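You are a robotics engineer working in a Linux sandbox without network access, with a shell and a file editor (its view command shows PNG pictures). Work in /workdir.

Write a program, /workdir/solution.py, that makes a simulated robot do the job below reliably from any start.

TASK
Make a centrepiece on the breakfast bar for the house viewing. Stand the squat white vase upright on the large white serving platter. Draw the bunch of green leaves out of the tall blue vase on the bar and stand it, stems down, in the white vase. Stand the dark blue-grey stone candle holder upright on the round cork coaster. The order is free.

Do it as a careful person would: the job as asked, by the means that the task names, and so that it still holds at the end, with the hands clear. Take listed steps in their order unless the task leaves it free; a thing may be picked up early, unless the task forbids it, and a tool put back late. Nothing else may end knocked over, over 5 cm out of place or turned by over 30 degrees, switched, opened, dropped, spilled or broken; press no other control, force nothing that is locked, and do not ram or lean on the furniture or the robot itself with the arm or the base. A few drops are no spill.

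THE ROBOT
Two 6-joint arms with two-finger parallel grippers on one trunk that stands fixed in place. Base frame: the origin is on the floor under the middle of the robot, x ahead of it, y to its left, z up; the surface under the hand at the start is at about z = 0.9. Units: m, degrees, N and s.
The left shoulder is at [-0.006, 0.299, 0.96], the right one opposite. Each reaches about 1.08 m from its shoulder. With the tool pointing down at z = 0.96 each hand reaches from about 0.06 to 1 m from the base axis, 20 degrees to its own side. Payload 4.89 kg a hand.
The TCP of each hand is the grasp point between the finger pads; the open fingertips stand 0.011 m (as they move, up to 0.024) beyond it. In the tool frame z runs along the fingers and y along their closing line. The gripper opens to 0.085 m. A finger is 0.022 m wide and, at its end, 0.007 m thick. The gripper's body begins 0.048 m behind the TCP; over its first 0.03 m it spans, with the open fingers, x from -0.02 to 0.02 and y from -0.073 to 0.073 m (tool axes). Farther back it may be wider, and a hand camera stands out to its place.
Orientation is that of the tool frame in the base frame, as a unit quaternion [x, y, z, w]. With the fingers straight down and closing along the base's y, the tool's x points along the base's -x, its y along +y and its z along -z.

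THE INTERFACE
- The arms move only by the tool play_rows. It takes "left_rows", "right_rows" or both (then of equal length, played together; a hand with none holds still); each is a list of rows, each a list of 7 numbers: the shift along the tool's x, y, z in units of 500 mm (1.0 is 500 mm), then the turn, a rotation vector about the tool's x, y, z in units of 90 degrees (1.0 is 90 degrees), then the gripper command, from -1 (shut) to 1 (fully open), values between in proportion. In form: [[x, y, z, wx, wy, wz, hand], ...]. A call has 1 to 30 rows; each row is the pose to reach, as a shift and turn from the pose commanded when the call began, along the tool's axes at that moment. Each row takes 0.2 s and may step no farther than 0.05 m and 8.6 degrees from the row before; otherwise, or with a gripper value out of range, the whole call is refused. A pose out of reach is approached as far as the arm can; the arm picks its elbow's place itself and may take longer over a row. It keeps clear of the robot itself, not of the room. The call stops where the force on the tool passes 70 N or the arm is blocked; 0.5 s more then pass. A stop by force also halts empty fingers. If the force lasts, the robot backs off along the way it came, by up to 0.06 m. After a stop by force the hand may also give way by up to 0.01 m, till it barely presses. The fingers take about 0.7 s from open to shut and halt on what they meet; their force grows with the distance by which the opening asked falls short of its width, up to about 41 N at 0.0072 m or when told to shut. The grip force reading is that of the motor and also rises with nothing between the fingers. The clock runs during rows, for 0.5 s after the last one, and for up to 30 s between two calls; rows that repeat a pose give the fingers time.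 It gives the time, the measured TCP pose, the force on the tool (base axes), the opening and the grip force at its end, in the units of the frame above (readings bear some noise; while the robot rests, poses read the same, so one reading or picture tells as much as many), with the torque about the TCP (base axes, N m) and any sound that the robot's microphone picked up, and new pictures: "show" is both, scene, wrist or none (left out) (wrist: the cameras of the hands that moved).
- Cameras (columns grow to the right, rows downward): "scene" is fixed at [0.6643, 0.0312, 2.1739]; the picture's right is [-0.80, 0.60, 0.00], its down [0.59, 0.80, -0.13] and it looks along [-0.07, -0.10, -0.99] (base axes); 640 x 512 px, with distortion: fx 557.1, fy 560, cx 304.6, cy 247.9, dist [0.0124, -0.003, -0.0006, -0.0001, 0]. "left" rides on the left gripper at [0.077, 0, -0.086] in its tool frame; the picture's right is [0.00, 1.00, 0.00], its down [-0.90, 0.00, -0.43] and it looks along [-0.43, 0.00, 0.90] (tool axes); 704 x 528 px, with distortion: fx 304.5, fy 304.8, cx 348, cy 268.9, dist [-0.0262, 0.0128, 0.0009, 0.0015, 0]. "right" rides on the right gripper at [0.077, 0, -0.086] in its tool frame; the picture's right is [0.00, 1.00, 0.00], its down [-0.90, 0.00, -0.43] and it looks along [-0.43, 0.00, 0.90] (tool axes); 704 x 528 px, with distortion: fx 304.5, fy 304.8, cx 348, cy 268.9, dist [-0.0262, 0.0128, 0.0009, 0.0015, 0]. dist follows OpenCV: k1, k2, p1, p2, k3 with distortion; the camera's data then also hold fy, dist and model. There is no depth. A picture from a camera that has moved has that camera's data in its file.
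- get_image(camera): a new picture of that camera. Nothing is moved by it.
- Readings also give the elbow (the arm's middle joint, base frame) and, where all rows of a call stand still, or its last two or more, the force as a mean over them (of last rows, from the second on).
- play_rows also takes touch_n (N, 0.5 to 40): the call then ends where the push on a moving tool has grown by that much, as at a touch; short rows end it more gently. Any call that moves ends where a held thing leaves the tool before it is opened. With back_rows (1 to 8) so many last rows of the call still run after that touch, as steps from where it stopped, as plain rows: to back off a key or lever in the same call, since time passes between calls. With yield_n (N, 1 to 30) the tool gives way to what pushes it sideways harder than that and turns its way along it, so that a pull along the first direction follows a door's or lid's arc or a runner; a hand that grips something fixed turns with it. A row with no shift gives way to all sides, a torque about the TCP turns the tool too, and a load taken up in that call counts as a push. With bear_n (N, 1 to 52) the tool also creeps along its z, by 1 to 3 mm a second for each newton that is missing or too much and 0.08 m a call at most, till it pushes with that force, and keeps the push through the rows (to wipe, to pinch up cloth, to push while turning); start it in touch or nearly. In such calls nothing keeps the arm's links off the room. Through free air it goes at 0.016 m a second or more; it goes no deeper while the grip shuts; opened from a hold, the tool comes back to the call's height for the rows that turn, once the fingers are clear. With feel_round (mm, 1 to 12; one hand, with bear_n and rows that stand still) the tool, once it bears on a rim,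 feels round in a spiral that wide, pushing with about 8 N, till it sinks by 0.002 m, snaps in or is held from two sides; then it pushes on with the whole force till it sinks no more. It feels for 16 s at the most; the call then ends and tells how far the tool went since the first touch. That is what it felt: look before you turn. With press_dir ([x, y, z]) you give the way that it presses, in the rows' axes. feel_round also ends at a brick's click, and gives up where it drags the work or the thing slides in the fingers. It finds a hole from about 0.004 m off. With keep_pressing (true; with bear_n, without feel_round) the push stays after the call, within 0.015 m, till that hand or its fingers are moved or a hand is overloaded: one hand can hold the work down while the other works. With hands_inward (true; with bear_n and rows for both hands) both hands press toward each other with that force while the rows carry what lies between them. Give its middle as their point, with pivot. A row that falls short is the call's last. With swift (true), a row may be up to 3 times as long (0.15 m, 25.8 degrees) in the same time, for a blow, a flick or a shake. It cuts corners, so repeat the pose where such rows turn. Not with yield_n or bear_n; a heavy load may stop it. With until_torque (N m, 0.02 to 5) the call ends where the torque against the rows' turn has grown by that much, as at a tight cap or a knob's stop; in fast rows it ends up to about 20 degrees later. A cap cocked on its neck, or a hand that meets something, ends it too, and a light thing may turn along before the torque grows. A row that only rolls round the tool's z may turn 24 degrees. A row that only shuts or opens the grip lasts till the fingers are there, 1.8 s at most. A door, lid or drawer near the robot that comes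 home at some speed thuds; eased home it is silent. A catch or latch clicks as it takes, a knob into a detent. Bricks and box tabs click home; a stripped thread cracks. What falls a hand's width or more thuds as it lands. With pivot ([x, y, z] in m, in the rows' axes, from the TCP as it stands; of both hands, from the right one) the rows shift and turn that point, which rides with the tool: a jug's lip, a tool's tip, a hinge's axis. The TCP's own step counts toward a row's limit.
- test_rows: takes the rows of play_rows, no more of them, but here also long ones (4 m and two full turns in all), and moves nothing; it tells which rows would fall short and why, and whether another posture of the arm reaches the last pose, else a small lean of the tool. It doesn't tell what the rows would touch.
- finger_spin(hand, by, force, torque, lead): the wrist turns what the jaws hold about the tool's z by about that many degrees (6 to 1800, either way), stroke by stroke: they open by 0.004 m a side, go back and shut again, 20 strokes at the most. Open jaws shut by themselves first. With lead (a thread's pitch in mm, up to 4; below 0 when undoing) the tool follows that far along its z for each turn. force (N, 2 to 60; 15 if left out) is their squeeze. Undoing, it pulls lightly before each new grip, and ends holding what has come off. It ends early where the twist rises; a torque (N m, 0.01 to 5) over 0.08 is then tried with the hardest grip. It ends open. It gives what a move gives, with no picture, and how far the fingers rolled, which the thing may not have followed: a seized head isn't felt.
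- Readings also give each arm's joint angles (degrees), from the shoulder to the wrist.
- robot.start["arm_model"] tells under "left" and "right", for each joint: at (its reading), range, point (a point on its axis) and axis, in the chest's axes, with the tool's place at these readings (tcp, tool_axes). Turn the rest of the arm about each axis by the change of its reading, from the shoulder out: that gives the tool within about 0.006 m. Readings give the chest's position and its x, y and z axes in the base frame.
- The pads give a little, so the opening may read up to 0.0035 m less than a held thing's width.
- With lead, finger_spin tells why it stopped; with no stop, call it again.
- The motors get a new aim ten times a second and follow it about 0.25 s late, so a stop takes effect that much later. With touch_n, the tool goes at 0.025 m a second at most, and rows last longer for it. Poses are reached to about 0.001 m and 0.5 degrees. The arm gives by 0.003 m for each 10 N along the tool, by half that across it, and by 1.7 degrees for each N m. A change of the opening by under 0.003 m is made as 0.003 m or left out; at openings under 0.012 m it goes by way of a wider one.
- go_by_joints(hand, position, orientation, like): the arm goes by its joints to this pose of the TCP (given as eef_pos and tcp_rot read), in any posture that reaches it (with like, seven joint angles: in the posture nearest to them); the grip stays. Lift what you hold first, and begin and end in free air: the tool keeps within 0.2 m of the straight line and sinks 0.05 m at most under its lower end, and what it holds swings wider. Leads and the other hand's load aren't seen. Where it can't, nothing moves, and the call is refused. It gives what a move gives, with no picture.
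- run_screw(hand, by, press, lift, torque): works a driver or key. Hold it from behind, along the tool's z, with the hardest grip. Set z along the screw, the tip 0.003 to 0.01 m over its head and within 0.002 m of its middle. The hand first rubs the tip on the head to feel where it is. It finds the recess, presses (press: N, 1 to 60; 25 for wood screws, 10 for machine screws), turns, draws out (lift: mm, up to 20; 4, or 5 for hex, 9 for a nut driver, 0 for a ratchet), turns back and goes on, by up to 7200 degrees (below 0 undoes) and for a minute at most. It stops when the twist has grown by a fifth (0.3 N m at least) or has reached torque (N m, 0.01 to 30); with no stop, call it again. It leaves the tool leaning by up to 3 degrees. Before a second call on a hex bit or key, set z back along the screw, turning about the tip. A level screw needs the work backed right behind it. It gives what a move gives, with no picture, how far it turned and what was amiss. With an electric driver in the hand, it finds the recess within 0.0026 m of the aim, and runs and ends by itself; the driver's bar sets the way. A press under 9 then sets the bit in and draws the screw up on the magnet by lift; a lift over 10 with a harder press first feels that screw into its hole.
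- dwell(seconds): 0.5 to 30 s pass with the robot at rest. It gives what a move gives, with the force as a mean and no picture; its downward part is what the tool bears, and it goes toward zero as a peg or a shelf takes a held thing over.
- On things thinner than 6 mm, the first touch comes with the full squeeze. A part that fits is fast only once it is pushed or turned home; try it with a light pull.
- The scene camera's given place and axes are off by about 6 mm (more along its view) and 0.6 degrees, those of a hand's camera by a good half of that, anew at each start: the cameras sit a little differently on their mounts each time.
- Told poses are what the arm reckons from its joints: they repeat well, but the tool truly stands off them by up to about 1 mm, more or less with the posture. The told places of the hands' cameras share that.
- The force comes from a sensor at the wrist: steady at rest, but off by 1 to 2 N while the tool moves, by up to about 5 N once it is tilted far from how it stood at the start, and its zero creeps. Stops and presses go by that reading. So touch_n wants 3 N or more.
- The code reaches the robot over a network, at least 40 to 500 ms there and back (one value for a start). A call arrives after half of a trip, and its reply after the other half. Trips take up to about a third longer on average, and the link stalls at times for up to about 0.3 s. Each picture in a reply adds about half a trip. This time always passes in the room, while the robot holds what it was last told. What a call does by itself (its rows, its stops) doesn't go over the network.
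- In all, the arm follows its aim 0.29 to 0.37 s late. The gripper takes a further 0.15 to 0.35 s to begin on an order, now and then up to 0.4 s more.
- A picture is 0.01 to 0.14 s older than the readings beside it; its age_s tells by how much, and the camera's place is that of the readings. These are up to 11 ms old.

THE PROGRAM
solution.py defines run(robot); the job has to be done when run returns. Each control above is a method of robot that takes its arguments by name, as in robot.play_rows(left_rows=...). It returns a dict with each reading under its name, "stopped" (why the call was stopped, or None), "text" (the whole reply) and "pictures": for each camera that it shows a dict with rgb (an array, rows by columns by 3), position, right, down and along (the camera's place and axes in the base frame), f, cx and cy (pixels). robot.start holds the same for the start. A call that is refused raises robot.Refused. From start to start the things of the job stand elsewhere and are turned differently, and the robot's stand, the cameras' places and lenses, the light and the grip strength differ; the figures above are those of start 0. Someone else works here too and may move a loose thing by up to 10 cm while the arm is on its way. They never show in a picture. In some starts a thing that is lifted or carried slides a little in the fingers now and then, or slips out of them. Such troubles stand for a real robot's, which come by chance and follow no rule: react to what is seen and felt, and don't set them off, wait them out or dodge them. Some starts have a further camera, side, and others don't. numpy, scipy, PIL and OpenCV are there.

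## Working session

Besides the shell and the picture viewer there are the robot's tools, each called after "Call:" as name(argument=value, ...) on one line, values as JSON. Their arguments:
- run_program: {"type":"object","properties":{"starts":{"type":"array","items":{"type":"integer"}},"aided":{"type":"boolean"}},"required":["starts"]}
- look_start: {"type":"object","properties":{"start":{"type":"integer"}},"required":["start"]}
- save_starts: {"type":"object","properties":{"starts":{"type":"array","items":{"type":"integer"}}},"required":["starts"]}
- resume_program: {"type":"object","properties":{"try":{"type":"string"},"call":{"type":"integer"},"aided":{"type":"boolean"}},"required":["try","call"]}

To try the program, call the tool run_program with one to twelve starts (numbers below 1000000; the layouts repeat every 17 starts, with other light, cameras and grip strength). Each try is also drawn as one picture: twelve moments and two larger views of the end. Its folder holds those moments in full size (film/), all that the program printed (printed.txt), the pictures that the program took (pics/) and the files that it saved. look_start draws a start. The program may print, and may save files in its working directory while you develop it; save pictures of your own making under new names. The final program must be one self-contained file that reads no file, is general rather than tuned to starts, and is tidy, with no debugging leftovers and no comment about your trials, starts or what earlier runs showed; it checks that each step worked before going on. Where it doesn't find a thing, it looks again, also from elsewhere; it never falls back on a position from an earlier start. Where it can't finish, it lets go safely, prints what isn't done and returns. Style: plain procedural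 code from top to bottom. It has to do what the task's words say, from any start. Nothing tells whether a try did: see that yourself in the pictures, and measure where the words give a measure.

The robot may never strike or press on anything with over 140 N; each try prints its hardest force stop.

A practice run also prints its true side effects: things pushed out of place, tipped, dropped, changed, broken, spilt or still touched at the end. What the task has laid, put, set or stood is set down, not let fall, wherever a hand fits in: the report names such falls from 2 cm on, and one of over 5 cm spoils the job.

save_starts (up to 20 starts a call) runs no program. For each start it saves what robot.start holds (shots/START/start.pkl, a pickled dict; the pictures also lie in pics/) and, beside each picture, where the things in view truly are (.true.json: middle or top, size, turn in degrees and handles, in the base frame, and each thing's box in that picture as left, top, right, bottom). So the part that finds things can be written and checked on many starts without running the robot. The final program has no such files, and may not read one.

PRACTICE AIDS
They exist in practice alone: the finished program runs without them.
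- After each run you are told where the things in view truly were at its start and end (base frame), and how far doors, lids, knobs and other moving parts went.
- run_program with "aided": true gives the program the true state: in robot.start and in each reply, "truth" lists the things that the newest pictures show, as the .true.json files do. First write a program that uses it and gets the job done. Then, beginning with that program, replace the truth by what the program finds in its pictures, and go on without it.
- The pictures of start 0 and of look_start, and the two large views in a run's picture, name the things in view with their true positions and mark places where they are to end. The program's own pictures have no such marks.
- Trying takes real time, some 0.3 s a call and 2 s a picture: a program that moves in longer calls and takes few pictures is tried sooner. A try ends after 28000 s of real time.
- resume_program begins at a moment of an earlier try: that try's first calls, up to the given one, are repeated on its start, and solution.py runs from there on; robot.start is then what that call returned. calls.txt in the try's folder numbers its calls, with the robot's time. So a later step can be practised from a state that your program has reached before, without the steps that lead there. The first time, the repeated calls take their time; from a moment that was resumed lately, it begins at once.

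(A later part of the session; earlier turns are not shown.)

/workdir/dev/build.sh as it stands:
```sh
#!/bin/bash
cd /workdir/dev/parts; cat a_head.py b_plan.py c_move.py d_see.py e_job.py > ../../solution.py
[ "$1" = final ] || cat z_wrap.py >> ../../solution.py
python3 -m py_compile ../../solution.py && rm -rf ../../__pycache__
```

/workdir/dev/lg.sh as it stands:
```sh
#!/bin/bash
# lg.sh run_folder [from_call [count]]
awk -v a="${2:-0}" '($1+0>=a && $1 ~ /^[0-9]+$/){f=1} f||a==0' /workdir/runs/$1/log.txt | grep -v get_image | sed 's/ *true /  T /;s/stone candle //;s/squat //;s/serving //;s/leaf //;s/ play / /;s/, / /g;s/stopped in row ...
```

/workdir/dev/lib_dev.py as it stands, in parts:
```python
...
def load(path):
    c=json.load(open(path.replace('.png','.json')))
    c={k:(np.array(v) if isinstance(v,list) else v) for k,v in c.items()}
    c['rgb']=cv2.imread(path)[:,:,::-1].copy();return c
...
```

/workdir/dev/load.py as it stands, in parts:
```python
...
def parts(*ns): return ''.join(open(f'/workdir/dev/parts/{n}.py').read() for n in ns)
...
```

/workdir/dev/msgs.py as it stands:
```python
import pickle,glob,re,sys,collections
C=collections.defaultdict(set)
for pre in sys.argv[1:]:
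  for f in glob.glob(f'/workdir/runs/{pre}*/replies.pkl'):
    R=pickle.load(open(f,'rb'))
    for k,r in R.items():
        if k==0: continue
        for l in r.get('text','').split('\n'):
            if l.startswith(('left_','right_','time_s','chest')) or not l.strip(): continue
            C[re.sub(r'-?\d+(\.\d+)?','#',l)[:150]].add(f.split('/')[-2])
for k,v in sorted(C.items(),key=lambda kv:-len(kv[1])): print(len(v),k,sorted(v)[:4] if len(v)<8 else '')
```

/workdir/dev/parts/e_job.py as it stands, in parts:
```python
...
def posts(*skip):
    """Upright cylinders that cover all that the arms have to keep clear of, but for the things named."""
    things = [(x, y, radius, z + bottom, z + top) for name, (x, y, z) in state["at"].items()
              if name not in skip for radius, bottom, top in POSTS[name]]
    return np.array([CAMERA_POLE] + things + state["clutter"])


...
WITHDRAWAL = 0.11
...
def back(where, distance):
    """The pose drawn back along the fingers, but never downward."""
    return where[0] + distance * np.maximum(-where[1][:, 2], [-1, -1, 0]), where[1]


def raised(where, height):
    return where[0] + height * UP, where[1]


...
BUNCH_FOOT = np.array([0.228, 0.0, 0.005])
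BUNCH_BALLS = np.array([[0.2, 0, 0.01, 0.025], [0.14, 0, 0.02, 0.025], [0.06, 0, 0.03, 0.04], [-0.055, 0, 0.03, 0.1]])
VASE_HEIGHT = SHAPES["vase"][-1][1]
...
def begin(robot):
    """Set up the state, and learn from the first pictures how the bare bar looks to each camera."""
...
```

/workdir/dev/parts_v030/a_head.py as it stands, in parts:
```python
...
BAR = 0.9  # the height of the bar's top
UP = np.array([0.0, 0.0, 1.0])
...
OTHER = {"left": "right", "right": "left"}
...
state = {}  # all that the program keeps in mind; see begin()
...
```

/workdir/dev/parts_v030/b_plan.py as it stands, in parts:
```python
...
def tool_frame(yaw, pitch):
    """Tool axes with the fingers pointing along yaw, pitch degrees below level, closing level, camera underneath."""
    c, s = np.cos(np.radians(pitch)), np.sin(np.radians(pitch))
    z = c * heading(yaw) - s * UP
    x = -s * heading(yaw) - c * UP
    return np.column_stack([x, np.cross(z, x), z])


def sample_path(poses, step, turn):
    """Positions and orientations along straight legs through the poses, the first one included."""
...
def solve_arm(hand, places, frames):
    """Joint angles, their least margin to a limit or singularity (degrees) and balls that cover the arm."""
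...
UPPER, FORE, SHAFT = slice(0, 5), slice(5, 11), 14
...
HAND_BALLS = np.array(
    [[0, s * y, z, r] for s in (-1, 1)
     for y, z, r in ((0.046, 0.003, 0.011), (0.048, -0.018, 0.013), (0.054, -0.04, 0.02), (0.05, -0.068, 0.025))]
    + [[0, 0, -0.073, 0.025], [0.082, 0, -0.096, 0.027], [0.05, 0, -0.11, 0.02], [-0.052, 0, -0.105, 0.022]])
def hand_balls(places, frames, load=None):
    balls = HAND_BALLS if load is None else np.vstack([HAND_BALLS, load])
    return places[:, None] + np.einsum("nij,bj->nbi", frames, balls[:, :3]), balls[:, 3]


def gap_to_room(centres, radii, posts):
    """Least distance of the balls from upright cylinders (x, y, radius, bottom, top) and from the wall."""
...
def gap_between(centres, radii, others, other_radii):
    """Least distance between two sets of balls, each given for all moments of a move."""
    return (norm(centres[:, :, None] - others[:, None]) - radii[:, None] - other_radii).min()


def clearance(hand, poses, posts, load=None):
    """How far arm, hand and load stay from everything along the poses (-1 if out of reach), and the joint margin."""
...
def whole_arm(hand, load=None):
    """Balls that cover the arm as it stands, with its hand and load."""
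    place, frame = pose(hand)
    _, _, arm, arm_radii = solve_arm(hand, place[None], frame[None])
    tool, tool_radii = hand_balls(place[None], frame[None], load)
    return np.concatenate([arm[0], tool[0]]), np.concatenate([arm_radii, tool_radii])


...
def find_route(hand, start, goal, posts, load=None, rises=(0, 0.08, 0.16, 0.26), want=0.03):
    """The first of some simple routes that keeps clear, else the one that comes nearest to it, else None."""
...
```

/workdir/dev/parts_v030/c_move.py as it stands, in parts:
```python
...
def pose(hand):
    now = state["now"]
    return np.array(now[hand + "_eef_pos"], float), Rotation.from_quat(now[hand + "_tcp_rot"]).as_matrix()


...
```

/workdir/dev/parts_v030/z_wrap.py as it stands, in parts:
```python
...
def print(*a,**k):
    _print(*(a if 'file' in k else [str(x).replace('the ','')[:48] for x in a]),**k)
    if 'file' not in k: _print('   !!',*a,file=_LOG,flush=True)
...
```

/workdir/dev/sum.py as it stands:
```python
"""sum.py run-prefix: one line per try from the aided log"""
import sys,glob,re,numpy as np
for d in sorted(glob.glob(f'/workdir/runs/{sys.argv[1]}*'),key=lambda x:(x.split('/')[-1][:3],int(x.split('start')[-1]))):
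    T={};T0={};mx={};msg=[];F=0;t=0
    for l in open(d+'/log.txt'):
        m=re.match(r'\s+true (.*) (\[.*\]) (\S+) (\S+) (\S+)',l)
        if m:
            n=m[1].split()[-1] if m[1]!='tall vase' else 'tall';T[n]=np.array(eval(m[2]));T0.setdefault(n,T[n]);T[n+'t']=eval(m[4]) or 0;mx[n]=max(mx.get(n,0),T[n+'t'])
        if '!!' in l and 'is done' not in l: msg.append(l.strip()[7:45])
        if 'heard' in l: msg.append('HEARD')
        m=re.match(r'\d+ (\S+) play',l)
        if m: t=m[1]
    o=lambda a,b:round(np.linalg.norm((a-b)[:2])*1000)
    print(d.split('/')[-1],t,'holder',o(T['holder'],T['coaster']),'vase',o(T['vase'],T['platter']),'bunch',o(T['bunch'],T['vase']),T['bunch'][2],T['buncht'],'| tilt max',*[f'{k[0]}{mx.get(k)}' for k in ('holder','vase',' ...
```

View /workdir/dev/m.png

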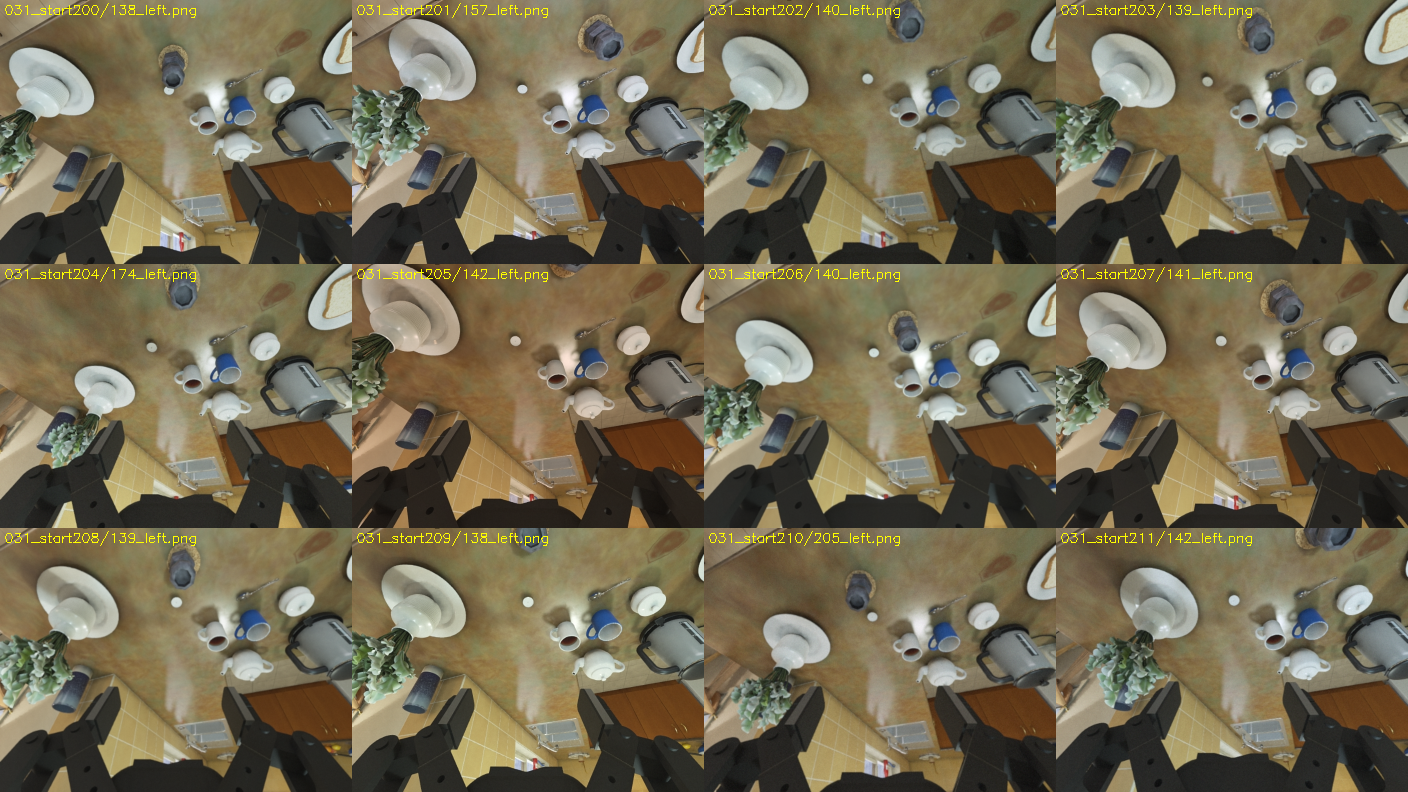

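Call:
run_program(starts=[306,307,309,310,315,316,318,319,320,321,322], aided=true)

```text
start 306: the program ran to its end; ended at 238 s after 123 calls; force stops 0; side effects: none; picture: runs/032_start306/film.png
truly, at the start (base frame, m): stone candle holder middle [0.684, -0.322, 0.962], turned -68.0 degrees; coaster middle [0.418, 0.405, 0.903], turned -119.0 degrees; squat vase middle [0.924, -0.093, 0.988], turned 112.0 degrees; serving platter middle [0.677, -0.057, 0.912], turned -94.0 degrees; leaf bunch middle [0.75, -0.37, 1.092], turned -90.0 degrees
truly, at the end (base frame, m): stone candle holder middle [0.42, 0.403, 0.968], turned 5.0 degrees; coaster middle [0.418, 0.405, 0.903], turned -119.0 degrees; squat vase middle [0.67, -0.053, 0.993], turned 122.0 degrees; serving platter middle [0.677, -0.057, 0.912], turned -94.0 degrees; leaf bunch middle [0.666, -0.043, 1.105], turned -92.0 degrees
holder has moved by 0.062 m
The centrepiece is done.

start 307: the program ran to its end; ended at 333 s after 197 calls; force stops 0; side effects: none; picture: runs/032_start307/film.png
truly, at the start (base frame, m): stone candle holder middle [0.684, -0.272, 0.962], turned -68.0 degrees; coaster middle [0.392, 0.504, 0.903], turned 117.0 degrees; squat vase middle [0.65, -0.015, 0.988], turned -15.0 degrees; serving platter middle [0.377, 0.021, 0.912], turned -65.0 degrees; leaf bunch middle [0.75, -0.32, 1.092], turned -90.0 degrees
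truly, at the end (base frame, m): stone candle holder middle [0.381, 0.512, 0.968], turned 57.0 degrees; coaster middle [0.383, 0.508, 0.903], turned 117.0 degrees; squat vase middle [0.375, 0.028, 0.993], turned -20.0 degrees; serving platter middle [0.377, 0.021, 0.912], turned -65.0 degrees; leaf bunch middle [0.681, -0.036, 0.953], turned -47.0 degrees; white vase top [0.375, 0.028, 0.911], turned -20.0 degrees; tall vase middle [0.758, -0.331, 1.013], turned -90.0 degrees; tealight middle [0.56, 0.29, 0.908], turned -90.0 degrees; mug middle [0.72, 0.38, 0.947], turned -120.0 degrees
truly, parts that move: kettle switch turns from 0 (shut) to 14 (open) degrees: 0 at the start, 0 to 0 on the way, 0 at the end
holder has slipped
left hand was stopped: stopped in row 6 (left ha
no clear route for bunch
no clear route for bunch
no clear route for bunch
no clear route for bunch
no clear route for bunch
no clear route for bunch
Not done, or not seen to be done: leaves in whit

start 309: the program ran to its end; ended at 268 s after 146 calls; force stops 0; side effects: none; picture: runs/032_start309/film.png
truly, at the start (base frame, m): stone candle holder middle [0.684, -0.272, 0.962], turned -68.0 degrees; coaster middle [0.501, 0.495, 0.903], turned 59.0 degrees; squat vase middle [0.857, -0.018, 0.988], turned -173.0 degrees; serving platter middle [0.433, -0.018, 0.912], turned -100.0 degrees; leaf bunch middle [0.75, -0.32, 1.092], turned -90.0 degrees; white vase top [0.857, -0.018, 0.906], turned -173.0 degrees
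truly, at the end (base frame, m): stone candle holder middle [0.504, 0.502, 0.968], turned 2.0 degrees; coaster middle [0.503, 0.493, 0.903], turned 58.0 degrees; squat vase middle [0.435, -0.018, 0.993], turned -173.0 degrees; serving platter middle [0.433, -0.018, 0.912], turned -100.0 degrees; leaf bunch middle [0.428, -0.01, 1.104], turned -78.0 degrees
truly, parts that move: kettle switch turns from 0 (shut) to 14 (open) degrees: 0 at the start, 0 to 0 on the way, 0 at the end
holder has slipped
The centrepiece is done.

start 310: the program ran to its end; ended at 209 s after 125 calls; force stops 0; side effects: none; picture: runs/032_start310/film.png
truly, at the start (base frame, m): stone candle holder middle [0.684, -0.222, 0.962], turned -68.0 degrees; coaster middle [0.456, 0.4, 0.903], turned 122.0 degrees; squat vase middle [0.738, 0.022, 0.988], turned 67.0 degrees; serving platter middle [0.458, 0.005, 0.912], turned 82.0 degrees; leaf bunch middle [0.75, -0.27, 1.092], turned -90.0 degrees; white vase top [0.738, 0.022, 0.906], turned 67.0 degrees
truly, at the end (base frame, m): stone candle holder middle [0.456, 0.398, 0.968], turned -72.0 degrees; coaster middle [0.456, 0.399, 0.903], turned 122.0 degrees; squat vase middle [0.459, 0.009, 0.993], turned 69.0 degrees; serving platter middle [0.458, 0.005, 0.912], turned 82.0 degrees; leaf bunch middle [0.452, 0.017, 1.105], turned -78.0 degrees
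holder has moved by 0.080 m
The centrepiece is done.

start 315: the program ran to its end; ended at 198 s after 110 calls; force stops 0; side effects: none; picture: runs/032_start315/film.png
truly, at the start (base frame, m): stone candle holder middle [0.734, -0.272, 0.962], turned -68.0 degrees; coaster middle [0.631, 0.188, 0.903], turned 18.0 degrees; squat vase middle [0.766, -0.033, 0.988], turned 18.0 degrees; serving platter middle [0.413, 0.126, 0.912], turned 89.0 degrees; leaf bunch middle [0.8, -0.32, 1.092], turned -90.0 degrees; white vase top [0.766, -0.033, 0.906], turned 18.0 degrees
truly, at the end (base frame, m): stone candle holder middle [0.636, 0.189, 0.968], turned -76.0 degrees; coaster middle [0.631, 0.188, 0.903], turned 18.0 degrees; squat vase middle [0.417, 0.132, 0.993], turned 14.0 degrees; serving platter middle [0.413, 0.126, 0.912], turned 89.0 degrees; leaf bunch middle [0.41, 0.139, 1.105], turned -69.0 degrees
The centrepiece is done.

start 316: the program ran to its end; ended at 225 s after 123 calls; force stops 0; side effects: none; picture: runs/032_start316/film.png
truly, at the start (base frame, m): stone candle holder middle [0.684, -0.222, 0.962], turned -68.0 degrees; coaster middle [0.45, 0.553, 0.903], turned 64.0 degrees; squat vase middle [0.658, 0.044, 0.988], turned -99.0 degrees; serving platter middle [0.375, 0.146, 0.912], turned -100.0 degrees; leaf bunch middle [0.75, -0.27, 1.092], turned -90.0 degrees
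truly, at the end (base frame, m): stone candle holder middle [0.45, 0.551, 0.968], turned 22.0 degrees; coaster middle [0.45, 0.553, 0.903], turned 64.0 degrees; squat vase middle [0.375, 0.14, 0.993], turned -100.0 degrees; serving platter middle [0.375, 0.146, 0.912], turned -100.0 degrees; leaf bunch middle [0.368, 0.147, 1.105], turned -64.0 degrees
truly, parts that move: kettle switch turns from 0 (shut) to 14 (open) degrees: 0 at the start, 0 to 0 on the way, 0 at the end
The centrepiece is done.

start 318: the program ran to its end; ended at 295 s after 156 calls; force stops 0; side effects: none; picture: runs/032_start318/film.png
truly, at the start (base frame, m): stone candle holder middle [0.684, -0.322, 0.962], turned -68.0 degrees; coaster middle [0.443, 0.483, 0.903], turned -94.0 degrees; squat vase middle [0.768, -0.24, 0.988], turned -90.0 degrees; serving platter middle [0.59, 0.022, 0.912], turned 71.0 degrees; leaf bunch middle [0.75, -0.37, 1.092], turned -90.0 degrees; white vase top [0.768, -0.24, 0.906], turned -90.0 degrees; tall vase middle [0.758, -0.381, 1.013], turned -90.0 degrees
truly, at the end (base frame, m): stone candle holder middle [0.439, 0.482, 0.968], turned -25.0 degrees; coaster middle [0.443, 0.483, 0.903], turned -94.0 degrees; squat vase middle [0.588, 0.017, 0.993], turned -89.0 degrees; serving platter middle [0.59, 0.022, 0.912], turned 71.0 degrees; leaf bunch middle [0.583, 0.026, 1.105], turned -84.0 degrees
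truly, parts that move: kettle switch turns from 0 (shut) to 14 (open) degrees: 0 at the start, 0 to 0 on the way, 0 at the end
left hand was stopped: stopped in row 5 (left ha
The centrepiece is done.

start 319: the program ran to its end; ended at 261 s after 128 calls; force stops 0; side effects: none; picture: runs/032_start319/film.png
truly, at the start (base frame, m): stone candle holder middle [0.734, -0.272, 0.962], turned -68.0 degrees; coaster middle [0.518, 0.341, 0.903], turned 97.0 degrees; squat vase middle [0.888, -0.084, 0.988], turned -5.0 degrees; serving platter middle [0.448, -0.101, 0.912], turned 23.0 degrees; leaf bunch middle [0.8, -0.32, 1.092], turned -90.0 degrees
truly, at the end (base frame, m): stone candle holder middle [0.51, 0.341, 0.968], turned -54.0 degrees; coaster middle [0.518, 0.341, 0.903], turned 97.0 degrees; squat vase middle [0.444, -0.099, 0.993], turned -5.0 degrees; serving platter middle [0.448, -0.101, 0.912], turned 23.0 degrees; leaf bunch middle [0.442, -0.092, 1.107], turned -96.0 degrees
holder has moved by 0.094 m
The centrepiece is done.

start 320: the program ran to its end; ended at 227 s after 135 calls; force stops 0; side effects: none; picture: runs/032_start320/film.png
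truly, at the start (base frame, m): stone candle holder middle [0.734, -0.272, 0.962], turned -68.0 degrees; coaster middle [0.519, 0.559, 0.903], turned 57.0 degrees; squat vase middle [0.937, -0.103, 0.988], turned -113.0 degrees; serving platter middle [0.427, 0.043, 0.912], turned 113.0 degrees; leaf bunch middle [0.8, -0.32, 1.092], turned -90.0 degrees
truly, at the end (base frame, m): stone candle holder middle [0.519, 0.558, 0.968], turned 10.0 degrees; coaster middle [0.519, 0.558, 0.903], turned 57.0 degrees; squat vase middle [0.427, 0.04, 0.993], turned -73.0 degrees; serving platter middle [0.427, 0.043, 0.912], turned 113.0 degrees; leaf bunch middle [0.419, 0.047, 1.104], turned -71.0 degrees
truly, parts that move: kettle switch turns from 0 (shut) to 14 (open) degrees: 0 at the start, 0 to 0 on the way, 0 at the end
holder has moved by 0.081 m
The centrepiece is done.

start 321: the program ran to its end; ended at 221 s after 120 calls; force stops 0; side effects: none; picture: runs/032_start321/film.png
truly, at the start (base frame, m): stone candle holder middle [0.684, -0.272, 0.962], turned -68.0 degrees; coaster middle [0.43, 0.452, 0.903], turned 18.0 degrees; squat vase middle [0.954, -0.115, 0.988], turned 133.0 degrees; serving platter middle [0.438, -0.044, 0.912], turned -157.0 degrees; leaf bunch middle [0.75, -0.32, 1.092], turned -90.0 degrees
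truly, at the end (base frame, m): stone candle holder middle [0.434, 0.452, 0.968], turned 15.0 degrees; coaster middle [0.43, 0.452, 0.903], turned 18.0 degrees; squat vase middle [0.432, -0.04, 0.993], turned 153.0 degrees; serving platter middle [0.438, -0.044, 0.912], turned -157.0 degrees; leaf bunch middle [0.425, -0.033, 1.104], turned -78.0 degrees
The centrepiece is done.

start 322: the program ran to its end; ended at 244 s after 125 calls; force stops 0; side effects: none; picture: runs/032_start322/film.png
truly, at the start (base frame, m): stone candle holder middle [0.684, -0.322, 0.962], turned -68.0 degrees; coaster middle [0.46, 0.44, 0.903], turned -151.0 degrees; squat vase middle [0.779, -0.162, 0.988], turned -173.0 degrees; serving platter middle [0.454, 0.01, 0.912], turned -96.0 degrees; leaf bunch middle [0.75, -0.37, 1.092], turned -90.0 degrees; white vase top [0.779, -0.162, 0.906], turned -173.0 degrees
truly, at the end (base frame, m): stone candle holder middle [0.461, 0.439, 0.968], turned -49.0 degrees; coaster middle [0.461, 0.44, 0.903], turned -151.0 degrees; squat vase middle [0.456, 0.01, 0.993], turned -173.0 degrees; serving platter middle [0.454, 0.01, 0.912], turned -96.0 degrees; leaf bunch middle [0.449, 0.018, 1.105], turned -77.0 degrees
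truly, parts that move: kettle switch turns from 0 (shut) to 14 (open) degrees: 0 at the start, 0 to 0 on the way, 0 at the end
holder has moved by 0.070 m
The centrepiece is done.
```

```bash
cd /workdir/dev; ./build.sh final; md5sum ../solution.py; python3 sum.py 032 | cut -c1-220; python3 msgs.py 032 | cut -c1-120
```

```text
336ac02809c71880bfe716781ba809ca  ../solution.py
032_start306 236.6 holder 3 vase 8 bunch 11 1.105 2 | tilt max h1 v1 t1 b8 | moved ['holder has moved by 0.062 m']
032_start307 333.2 holder 4 vase 7 bunch 313 0.953 77 | tilt max h13 v2 t0 b91 | moved coaster10 ['holder has slipped', 'left hand was stopped: stopped in row ', 'lear route for the bunch', 'lear route for the bunch', 'l
032_start309 266.6 holder 9 vase 2 bunch 11 1.104 2 | tilt max h1 v1 t1 b9 | moved coaster3 ['holder has slipped']
032_start310 208.5 holder 1 vase 4 bunch 11 1.105 3 | tilt max h1 v1 t1 b8 | moved ['holder has moved by 0.080 m']
032_start315 197.5 holder 5 vase 7 bunch 10 1.105 3 | tilt max h0 v2 t1 b8 | moved 
032_start316 224.9 holder 2 vase 6 bunch 10 1.105 7 | tilt max h1 v1 t1 b15 | moved 
032_start318 293.6 holder 4 vase 5 bunch 10 1.105 5 | tilt max h2 v1 t1 b20 | moved ['left hand was stopped: stopped in row ']
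032_start319 258.9 holder 8 vase 4 bunch 7 1.107 11 | tilt max h0 v1 t1 b18 | moved ['holder has moved by 0.094 m']
032_start320 226.7 holder 0 vase 3 bunch 11 1.104 0 | tilt max h0 v1 t1 b11 | moved ['holder has moved by 0.081 m']
032_start321 219.3 holder 4 vase 7 bunch 10 1.104 2 | tilt max h5 v1 t0 b10 | moved 
032_start322 241.9 holder 1 vase 2 bunch 11 1.105 3 | tilt max h1 v1 t1 b8 | moved ['holder has moved by 0.070 m']
11 left joints allow a turn about the tool's z of: [#, #] 
11 right joints allow a turn about the tool's z of: [#, #] 
11 taken 
11 stopped in row # (right hand): the force on the tool changed by as much as was asked; the commanded pose now lies on 
9 stopped in row # (left hand): the force on the tool changed by as much as was asked; the commanded pose now lies on th
2 stopped in row # (left hand): the held thing left the tool; the commanded pose is now the measured one ['032_start307'
```

```bash
cd /workdir/dev; md5sum ../solution.py; grep -n '!!' ../runs/032_start307/log.txt | cut -c1-120; n=$(grep -B12 -m1 "no clear route" ../runs/032_start307/log.txt | grep "play" | head -1 | cut -d' ' -f1); W=140 ./lg.sh 032_start307 $((n-22)) 62 | grep -v "sight_stem\|map_fol"
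```

```text
336ac02809c71880bfe716781ba809ca  ../solution.py
123:   !! the holder has slipped
220:   !! the left hand was stopped: stopped in row 6 (left hand): the held thing left the tool; the commanded pose is n
325:   !! no clear route for the bunch
329:   !! no clear route for the bunch
333:   !! no clear route for the bunch
337:   !! no clear route for the bunch
341:   !! no clear route for the bunch
346:   !! no clear route for the bunch
364:   !! Not done, or not seen to be done: the leaves in the white vase
   # check_hold foot [447 30 943] tilt 2 err [1 -4 2]
145 250.7 left 5 [0.3759 0.0219 1.1031] F [1.9 1.5 -4.6] w 0.054 24.9   
  T vase [0.376 0.026 1.029] -20.0 1 0.939
   # check_hold foot [375 19 943] tilt 2 err [0 -4 2]
   # locate platter [376 24 900] err [-1 3] q 0.89 [0.06 0.05 0.46 0.44]
149 252.9 left 2 [0.3761 0.0197 1.103] F [2.1 1.0 -5.0] w 0.054 25.4   
  T vase [0.376 0.026 1.029] -20.0 2 0.938
150 255.4 left 8 [0.3759 0.0197 1.068] F [2.1 0.9 -4.2] w 0.054 25.8  touch STOP touch
  T vase [0.376 0.026 0.994] -20.0 2 0.904
151 257.1 left 2 [0.376 0.0198 1.068] F [1.9 1.0 -0.6] w 0.0851 0.0   
  T vase [0.375 0.028 0.993] -20.0 0 0.905
152 259.4 left 7 [0.3891 0.0939 1.148] F [1.9 1.2 -1.1] w 0.0851 0.1   
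154 263.1 left 14 [0.4191 0.38 1.3803] F [0.8 -0.9 -1.3] w 0.0851 0.1   
155 264.3 right 2 [0.42 -0.3797 1.3801] F [-1.6 0.7 1.0] w 0.0851 0.1   
   # locate tall vase [755 -331 900] err [-3 0] q 0.77 [0.37 0.0 0.4 0.32]
   # locate vase [374 29 906] err [-1 1] q 0.73 [0.36 0.34 0.37 0.35]
   # locate holder [376 518 906] err [-5 6] q 0.55 [0.0 0.46 0.09 0.0]
   # locate platter [376 22 900] err [-1 1] q 0.90 [0.0 0.45 0.45 0.44]
   # locate coaster [884 644 900] err [501 136] q 0.19 [0.0 0.01 0.01 0.18]
   # locate coaster [376 513 900] err [-7 5] q 0.11 [0.0 0.07 0.03 0.0]
159 275.9 right 12 [0.5666 -0.344 1.141] F [-1.7 0.8 2.5] w 0.0851 0.1   
   # locate tall vase [754 -328 900] err [-4 3] q 0.63 [0.01 0.41 0.23]
163 278.7 right 6 [0.6643 -0.3341 1.1391] F [-1.9 0.6 1.5] w 0.0851 0.1   
164 282.8 right 8 [0.7375 -0.329 1.1396] F [-1.7 1.1 1.2] w 0.0851 0.3  touch STOP touch
  T bunch [0.752 -0.32 1.092] -89.0 9 0.895
165 285.4 right 2 [0.737 -0.3293 1.14] F [-5.0 -0.1 2.6] w 0.058 26.2   
  T bunch [0.76 -0.323 1.106] -99.0 4 0.914
166 286.3 right 1 [0.737 -0.3293 1.14] F [-5.1 0.0 2.3] w 0.058 26.2   
167 288.1 right 5 [0.7378 -0.3296 1.1898] F [-3.8 1.3 -0.7] w 0.058 26.0   
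  T bunch [0.761 -0.323 1.156] -99.0 3 0.965
168 290.7 right 9 [0.7331 -0.3298 1.3101] F [-1.5 1.4 1.5] w 0.058 26.5   
  T bunch [0.757 -0.323 1.276] -99.0 3 1.085
169 293.0 right 8 [0.7175 -0.3304 1.4202] F [-0.7 0.3 0.8] w 0.0572 24.8   
  T bunch [0.742 -0.324 1.388] -101.0 2 1.2
170 295.0 right 6 [0.6573 -0.3353 1.4198] F [-1.4 0.4 1.4] w 0.0572 23.7   
  T bunch [0.682 -0.329 1.387] -101.0 2 1.199
171 296.2 right 2 [0.6573 -0.3352 1.4199] F [-1.5 0.5 1.6] w 0.0572 24.2   
172 297.1 right 1 [0.6573 -0.3352 1.4199] F [-1.2 0.8 1.3] w 0.0572 24.5   
173 298.3 left 2 [0.4198 0.3799 1.3803] F [0.5 -1.0 -1.3] w 0.0851 0.1   
   !! no clear route for the bunch
174 299.7 right 2 [0.6574 -0.3352 1.4199] F [-1.8 0.4 1.5] w 0.0572 24.5   
175 300.7 right 1 [0.6574 -0.3352 1.4199] F [-1.5 0.4 1.3] w 0.0572 24.3   
176 301.9 left 2 [0.42 0.3796 1.3795] F [0.5 -0.7 -0.9] w 0.0851 0.0   
   !! no clear route for the bunch
177 303.2 right 2 [0.6574 -0.3352 1.4199] F [-1.4 0.4 1.6] w 0.0572 24.1   
178 304.2 right 1 [0.6574 -0.3352 1.4199] F [-1.4 0.5 1.5] w 0.0572 25.0   
179 305.4 left 2 [0.4198 0.3807 1.3806] F [0.3 -0.9 -1.4] w 0.0851 0.0   
   !! no clear route for the bunch
180 306.8 right 2 [0.6574 -0.3352 1.4199] F [-1.4 0.7 1.5] w 0.0572 23.9   
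181 307.8 right 1 [0.6574 -0.3352 1.4199] F [-1.4 0.5 1.7] w 0.0572 24.5   
182 308.9 left 2 [0.4198 0.38 1.3792] F [0.5 -0.9 -0.8] w 0.0851 0.1   
   !! no clear route for the bunch
183 310.3 right 2 [0.6574 -0.3352 1.4199] F [-1.4 0.7 1.5] w 0.0572 24.5   
184 311.3 right 1 [0.6574 -0.3352 1.4199] F [-1.5 0.7 1.5] w 0.0572 24.1   
185 312.4 left 2 [0.4209 0.3797 1.3803] F [0.5 -0.9 -1.5] w 0.0851 0.1   
   !! no clear route for the bunch
186 313.7 right 2 [0.6574 -0.3352 1.4199] F [-1.4 0.7 1.6] w 0.0572 24.6   
187 314.7 right 1 [0.6574 -0.3352 1.4199] F [-1.5 0.7 1.6] w 0.0572 24.3   
188 315.9 left 2 [0.4198 0.3798 1.3805] F [0.5 -1.2 -0.8] w 0.0851 0.2   
  T bunch [0.682 -0.329 1.388] -101.0 2 1.2
   !! no clear route for the bunch
```

View /workdir/runs/032_start307/film.png

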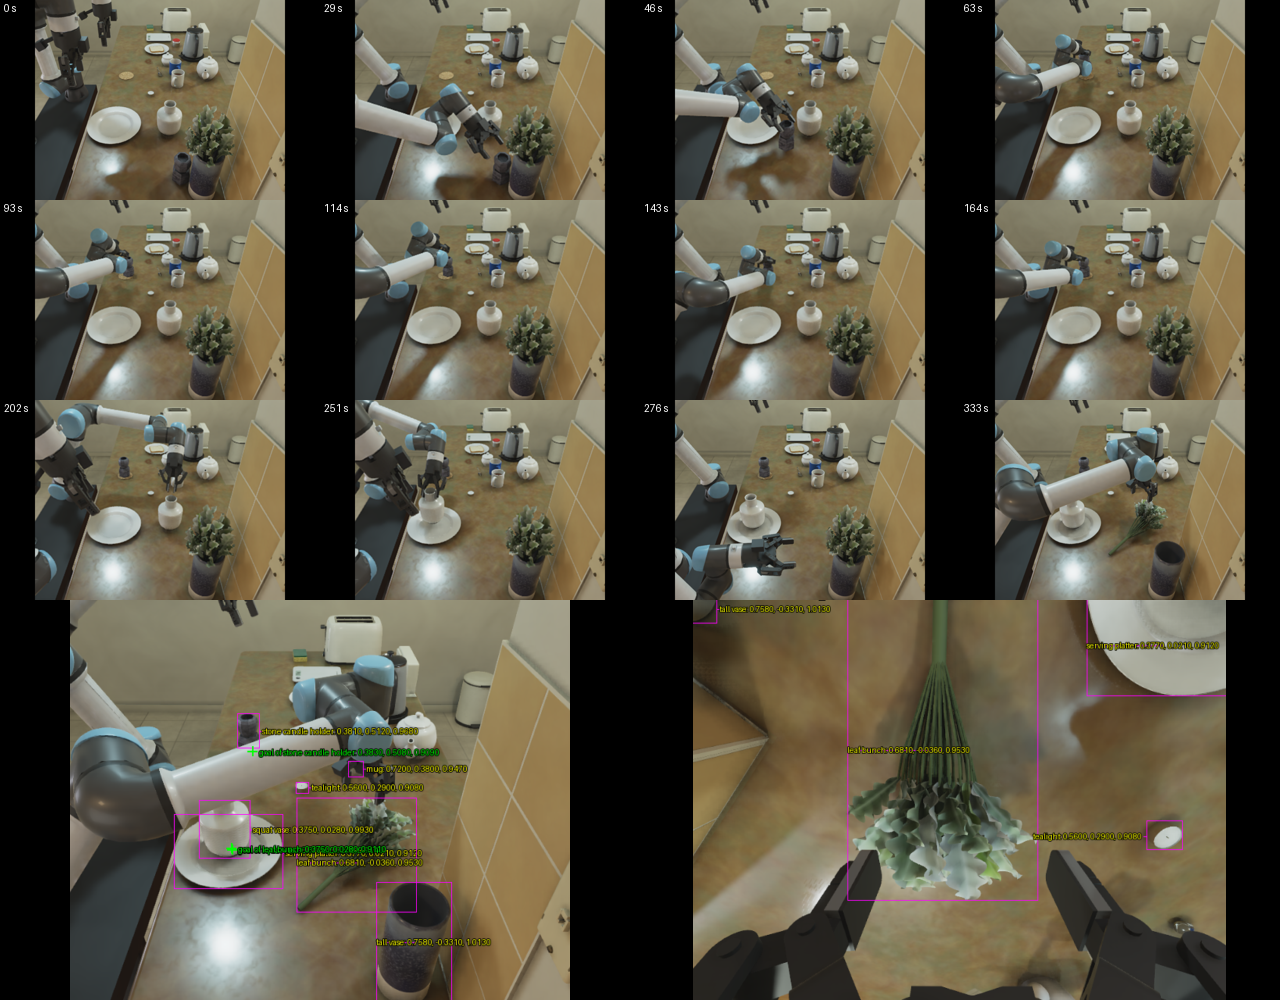

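```bash
cd /workdir/dev; cat > t47.py <<'E'
import sys; sys.path.insert(0,'/workdir/dev')
from load import *
exec(parts('a_head','b_plan','c_move','d_see','e_job'))
np.set_printoptions(precision=3,suppress=True,linewidth=200)
RR=pickle.load(open('/workdir/runs/032_start307/replies.pkl','rb'))
class R: pass
def prepare(*a): pass
R.start=dict(RR[0],pictures=dict.fromkeys(('scene','left','right')));begin(R)
state['now']=RR[173]
state['at']={k:np.array(v)/1000 for k,v in {'tall vase':[754,-328,900],'vase':[374,29,906],'holder':[376,518,906],'platter':[376,22,900],'coaster':[376,513,900]}.items()}
state['wall corner']=np.array([0.758+0.063,-0.331+0.168]);state['foot']=BUNCH_FOOT;state['load']['right']=BUNCH_BALLS
hand='right'
def parts_of(hand,poses,posts,load=None):
    places, frames = sample_path(poses, 0.025, 6)
    q, margin, arm, arm_radii = solve_arm(hand, places, frames)
    tool, tool_radii = hand_balls(places, frames, load)
    centres, radii = np.concatenate([arm, tool], 1), np.concatenate([arm_radii, tool_radii])
    other, other_radii = whole_arm(OTHER[hand], state["load"][OTHER[hand]])
    over_bar = slice(FORE.start, len(arm_radii) + len(HAND_BALLS))
    g=[gap_to_room(centres, radii, posts),(centres[:, over_bar, 2] - radii[over_bar]).min() - BAR,gap_between(centres, radii, other[None], other_radii) - 0.02,gap_between(centres[:, SHAFT:], radii[SHAFT:], arm[:, UPPER], arm_radii[UPPER]),gap_between(tool, tool_radii, arm[:, FORE], arm_radii[FORE]) + 0.01]
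    return (np.array(g)*1000).round().astype(int).tolist(),round(margin.min()),q[margin.argmin()].round().astype(int).tolist()
if __name__=='__main__':
  print('start',parts_of(hand,[pose(hand)],posts(),BUNCH_BALLS))
  for yaw in range(-10,101,10):
    frame=tool_frame(yaw,0);hover=state["at"]["vase"] + (VASE_HEIGHT + 0.05) * UP - frame @ state["foot"], frame
    downs = [(hover[0] - (VASE_HEIGHT + 0.05) * UP, tool_frame(yaw, pitch)) for pitch in (0, -6, -12)]
    r=find_route(hand, pose(hand), raised(hover, 0.03), posts(), BUNCH_BALLS)
    print(yaw,parts_of(hand,[hover,downs[0],back(downs[0],WITHDRAWAL)],posts('vase')),[round(clearance(hand,[hover,d,back(d,WITHDRAWAL)],posts('vase'))[0]*1000) for d in downs],'| goal',parts_of(hand,[raised(hover,0.03)],posts(),BUNCH_BALLS)[:2],r and len(r))
E
python3 t47.py; W=130 ./lg.sh 032_start307 24 150 | grep -v "locate \(vase\|platter\|tall\)\|map_fol\|T vase\|T plat\|T bunch\|T mug\|T teal" | head -105
```

```text
start ([34, 348, 359, 260, 128], 37, [-11, -7, 106, 189, 75, 0])
-10 ([38, 62, 33, 207, -63], -14, [79, 32, 105, 227, 179, 0]) [-1000, -1000, -1000] | goal ([83, 318, 73, 265, -47], -1) None
0 ([21, 62, 94, 190, -51], -3, [78, 26, 115, 232, 168, 0]) [-1000, -1000, -1000] | goal ([83, 318, 106, 260, -23], 11) None
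10 ([28, 62, 141, 164, -25], 10, [75, 20, 126, 236, 155, 0]) [-25, -37, -39] | goal ([83, 318, 145, 256, 5], 24) 3
20 ([54, 62, 176, 125, 9], 22, [70, 14, 136, 240, 140, 0]) [9, 2, -1] | goal ([83, 318, 158, 254, 37], 39) 3
30 ([74, 62, 207, 86, 51], 13, [59, 7, 145, 242, 119, 0]) [51, 37, 14] | goal ([83, 318, 154, 251, 70], 46) 3
40 ([90, 62, 228, 47, 101], 5, [43, 1, 153, 244, 93, 0]) [47, 27, 14] | goal ([83, 318, 151, 247, 103], 42) 3
50 ([89, 62, 236, 28, 132], 0, [21, -5, 158, 243, 61, 0]) [28, 3, -1000] | goal ([83, 318, 147, 247, 132], 41) 3
60 ([88, 62, 244, 34, 153], 0, [2, -5, 158, 243, 32, 0]) [34, 8, -1000] | goal ([83, 318, 145, 249, 153], 41) 3
70 ([87, 62, 251, 59, 168], 0, [-6, 1, 153, 244, 14, 0]) [-1000, 36, -1000] | goal ([83, 318, 143, 253, 168], 24) 3
80 ([87, 62, 259, 99, 176], -13, [-9, 7, 145, 242, 1, 0]) [-1000, -1000, -1000] | goal ([83, 318, 142, 259, 176], 10) 3
90 ([87, 62, 263, 143, 180], -14, [0, 15, 134, 239, 0, 0]) [-1000, -1000, -1000] | goal ([83, 318, 142, 263, 180], -2) None
100 ([86, 62, 255, 181, 182], -13, [11, 2, 106, 199, 1, 0]) [-1000, -1000, -1000] | goal ([83, 318, 143, 266, 182], -13) None
24 48.6 right 7 [0.5177 -0.0242 1.0602] F [-0.7 0.0 -5.0] w 0.0664 25.1   
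  T holder [0.52 -0.027 0.999] -44.0 3 0.935
   # check_hold foot [511 -22 943] tilt 2 err [-7 5 6]
26 51.2 right 7 [0.4907 0.0821 1.0605] F [-0.1 0.1 -4.3] w 0.0664 24.3   
  T holder [0.494 0.081 1.0] -26.0 3 0.935
   # check_hold foot [484 82 943] tilt 1 err [-9 1 5]
28 53.9 right 7 [0.4652 0.1897 1.0609] F [0.3 1.1 -3.9] w 0.0664 24.8   
  T holder [0.469 0.19 1.0] -7.0 3 0.936
  T holder [0.469 0.189 1.0] -7.0 3 0.936
   # check_hold foot [459 188 944] tilt 1 err [-9 -1 6]
30 57.0 right 7 [0.439 0.2959 1.0596] F [1.2 0.4 -4.1] w 0.0641 26.7   
  T holder [0.444 0.294 0.995] 15.0 9 0.926
   # check_hold foot [430 290 935] tilt 5 err [-10 -1 2]
32 59.6 right 7 [0.4125 0.402 1.0673] F [0.0 2.0 -4.0] w 0.0641 26.8   
  T holder [0.419 0.402 1.002] 33.0 9 0.933
   # check_hold foot [407 393 943] tilt 5 err [-9 -4 3]
34 62.1 right 7 [0.3861 0.509 1.0675] F [-0.1 2.2 -5.1] w 0.0641 26.6   
  T holder [0.392 0.511 1.002] 52.0 9 0.933
   # check_hold foot [382 499 943] tilt 5 err [-8 -7 3]
  T holder [0.392 0.511 1.003] 52.0 9 0.933
   # locate coaster [389 511 900] err [-3 7] q 0.32 [0.28 0.01 0.04 0.0]
38 64.8 right 4 [0.3868 0.5087 1.068] F [0.3 3.5 -3.9] w 0.0641 25.9   
  T holder [0.394 0.516 1.003] 52.0 12 0.933
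39 66.8 right 11 [0.387 0.509 1.0434] F [0.0 2.8 -1.2] w 0.0628 22.8  touch STOP touch
  T holder [0.396 0.515 0.975] 54.0 13 0.903
40 68.4 right 2 [0.387 0.509 1.0434] F [0.9 2.0 2.1] w 0.0851 0.1   
  T holder [0.408 0.517 0.968] 49.0 0 0.906
  T coaster [0.389 0.505 0.903] 116.0 0 0.9
41 70.7 right 7 [0.3546 0.4206 1.1014] F [1.1 2.2 1.5] w 0.0851 0.1   
43 72.1 left 2 [0.4197 0.3803 1.3798] F [0.7 -0.6 -0.9] w 0.0851 0.0   
44 77.8 right 24 [0.4178 -0.3803 1.3797] F [0.2 0.0 1.5] w 0.0851 0.1   
   # locate holder [403 515 906] err [-5 -2] q 0.86 [0.41 0.45 0.18 0.0]
   # locate coaster [385 508 900] err [-4 3] q 0.38 [0.16 0.22 0.05 0.0]
   # locate coaster [385 508 900] err [-4 3] q 0.39 [0.16 0.22 0.05 0.0]
   # plan_carry holder 6.9 right p45 y70 y70
   # plan_carry vase 7.0 left p45 y-100 y-100
48 93.0 right 24 [0.3733 0.4356 1.0871] F [0.3 1.6 1.7] w 0.0851 0.1   
   # locate holder [404 516 906] err [-4 -1] q 0.43 [0.43]
50 95.4 right 4 [0.3848 0.4591 1.0668] F [-0.4 1.1 1.9] w 0.0851 0.2  touch 
   # locate holder [403 514 906] err [-5 -3] q 0.40 [0.4]
52 97.7 right 4 [0.3909 0.4788 1.045] F [-0.4 1.5 1.3] w 0.0851 0.0  touch 
   # locate holder [405 518 906] err [-3 1] q 0.38 [0.38]
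54 101.2 right 6 [0.4049 0.5191 1.0024] F [0.3 1.6 1.1] w 0.0851 0.1  touch 
55 103.4 right 2 [0.4053 0.5188 1.0029] F [0.4 2.1 3.4] w 0.0664 27.0   
  T holder [0.404 0.519 0.968] 51.0 0 0.906
  T coaster [0.386 0.506 0.903] 117.0 0 0.9
56 104.3 right 1 [0.4052 0.5188 1.0029] F [0.3 1.8 3.2] w 0.0664 26.5   
58 107.1 right 5 [0.4056 0.5197 1.0403] F [0.2 1.5 4.7] w 0.0599 23.5   
  T holder [0.405 0.52 0.968] 57.0 0 0.906
  T coaster [0.385 0.506 0.903] 117.0 0 0.9
   !! the holder has slipped
59 108.3 right 2 [0.4056 0.5198 1.0403] F [0.1 1.5 4.3] w 0.0599 24.1   
60 109.3 right 1 [0.4056 0.5198 1.0403] F [0.2 1.9 4.5] w 0.0599 23.5   
61 110.5 right 8 [0.4055 0.5195 1.0404] F [-0.2 1.8 3.5] w 0.0599 24.1  touch STOP touch
62 112.2 right 2 [0.4055 0.5196 1.0404] F [-0.4 1.8 2.1] w 0.0851 0.0   
63 114.4 right 7 [0.3784 0.4464 1.1174] F [0.4 2.0 1.2] w 0.0851 0.1   
65 115.7 left 2 [0.4197 0.3803 1.3798] F [0.5 -0.1 -0.5] w 0.0851 0.1   
66 121.5 right 24 [0.4198 -0.3799 1.3792] F [-1.1 1.3 1.0] w 0.0851 0.1   
   # locate holder [403 520 906] err [-2 0] q 0.87 [0.42 0.44 0.19 0.0]
   # locate coaster [382 511 900] err [-3 5] q 0.49 [0.27 0.22 0.0 0.0]
   # plan_carry holder 7.0 right p37 y70 y70
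   # plan_carry vase 7.0 left p45 y-100 y-100
70 135.0 right 24 [0.3696 0.4292 1.0725] F [0.5 1.9 1.2] w 0.0851 0.0   
   # locate holder [402 522 906] err [-3 2] q 0.41 [0.41]
72 137.4 right 4 [0.3796 0.457 1.057] F [0.7 2.4 1.9] w 0.0851 0.1  touch 
   # locate holder [401 517 906] err [-4 -3] q 0.46 [0.46]
74 139.7 right 4 [0.3862 0.4788 1.0382] F [0.4 1.8 1.9] w 0.0851 0.0  touch 
   # locate holder [402 519 906] err [-3 -1] q 0.46 [0.46]
76 143.2 right 5 [0.4038 0.5227 1.0029] F [0.2 1.1 1.9] w 0.0851 0.1  touch 
77 145.6 right 2 [0.4035 0.5224 1.0033] F [-0.1 1.8 1.8] w 0.0655 26.0   
  T holder [0.402 0.522 0.968] 57.0 0 0.906
  T coaster [0.383 0.508 0.903] 117.0 0 0.9
78 146.6 right 1 [0.4035 0.5224 1.0033] F [-0.3 1.8 1.9] w 0.0655 26.5   
80 148.8 right 5 [0.4036 0.5244 1.0395] F [-0.1 1.5 -4.3] w 0.0655 27.2   
  T holder [0.403 0.523 1.004] 57.0 1 0.941
  T holder [0.402 0.523 1.004] 57.0 1 0.941
   # check_hold foot [404 523 943] tilt 1 err [2 1 1]
82 151.1 right 6 [0.3858 0.4758 1.0392] F [-0.4 1.8 -4.5] w 0.0655 26.9   
  T holder [0.385 0.475 1.004] 57.0 0 0.941
   # check_hold foot [386 475 942] tilt 0 err [1 1 0]
84 152.6 right 2 [0.3838 0.4931 1.04] F [-0.1 1.8 -4.4] w 0.0655 27.0   
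  T holder [0.383 0.493 1.005] 57.0 0 0.943
   # check_hold foot [384 493 943] tilt 0 err [1 0 0]
86 154.2 right 2 [0.382 0.5114 1.0401] F [0.2 2.5 -3.2] w 0.0655 27.1   
  T holder [0.381 0.51 1.005] 57.0 1 0.942
  T holder [0.381 0.511 1.005] 57.0 1 0.942
   # check_hold foot [382 511 943] tilt 1 err [1 0 0]
   # locate coaster [292 559 900] err [-91 51] q 0.03 [-0.02 0.03 0.0 0.0]
90 156.2 right 1 [0.3821 0.5121 1.0398] F [-1.2 1.5 -3.9] w 0.0655 26.0   
  T holder [0.381 0.511 1.004] 57.0 0 0.942
91 158.8 right 8 [0.3824 0.5122 1.0033] F [-0.5 1.3 -1.1] w 0.0655 27.1  touch STOP touch
  T holder [0.381 0.511 0.968] 57.0 0 0.906
92 160.3 right 2 [0.3823 0.5122 1.0033] F [-0.1 1.1 1.5] w 0.0851 0.1   
  T holder [0.381 0.512 0.968] 57.0 0 0.906
93 162.5 right 7 [0.3521 0.4291 1.0692] F [-0.9 2.0 1.6] w 0.0851 0.1   
95 163.9 left 2 [0.4197 0.3803 1.3798] F [0.8 -0.3 -0.6] w 0.0851 0.1   
96 169.5 right 24 [0.4219 -0.3797 1.3813] F [0.3 -0.2 1.9] w 0.0851 0.2   
   # locate holder [377 510 906] err [-4 -2] q 0.87 [0.41 0.46 0.1 0.0]
   # locate coaster [380 513 900] err [-3 5] q 0.27 [0.2 0.06 0.05 0.0]
   # locate coaster [380 514 900] err [-3 6] q 0.27 [0.21 0.07 0.05 0.0]
   # plan_carry vase 7.0 left p45 y-100 y-100
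100 181.2 left 14 [0.6636 0.0698 1.1451] F [2.0 1.5 -0.9] w 0.0851 0.2   
102 183.6 left 4 [0.6587 0.0469 1.1238] F [1.5 1.6 -0.4] w 0.0851 0.0  touch 
104 185.9 left 4 [0.655 0.0248 1.1024] F [0.9 1.3 -0.9] w 0.0851 0.0  touch 
106 189.4 left 6 [0.6471 -0.0176 1.0601] F [1.6 1.3 -0.6] w 0.0851 0.0  touch 
```

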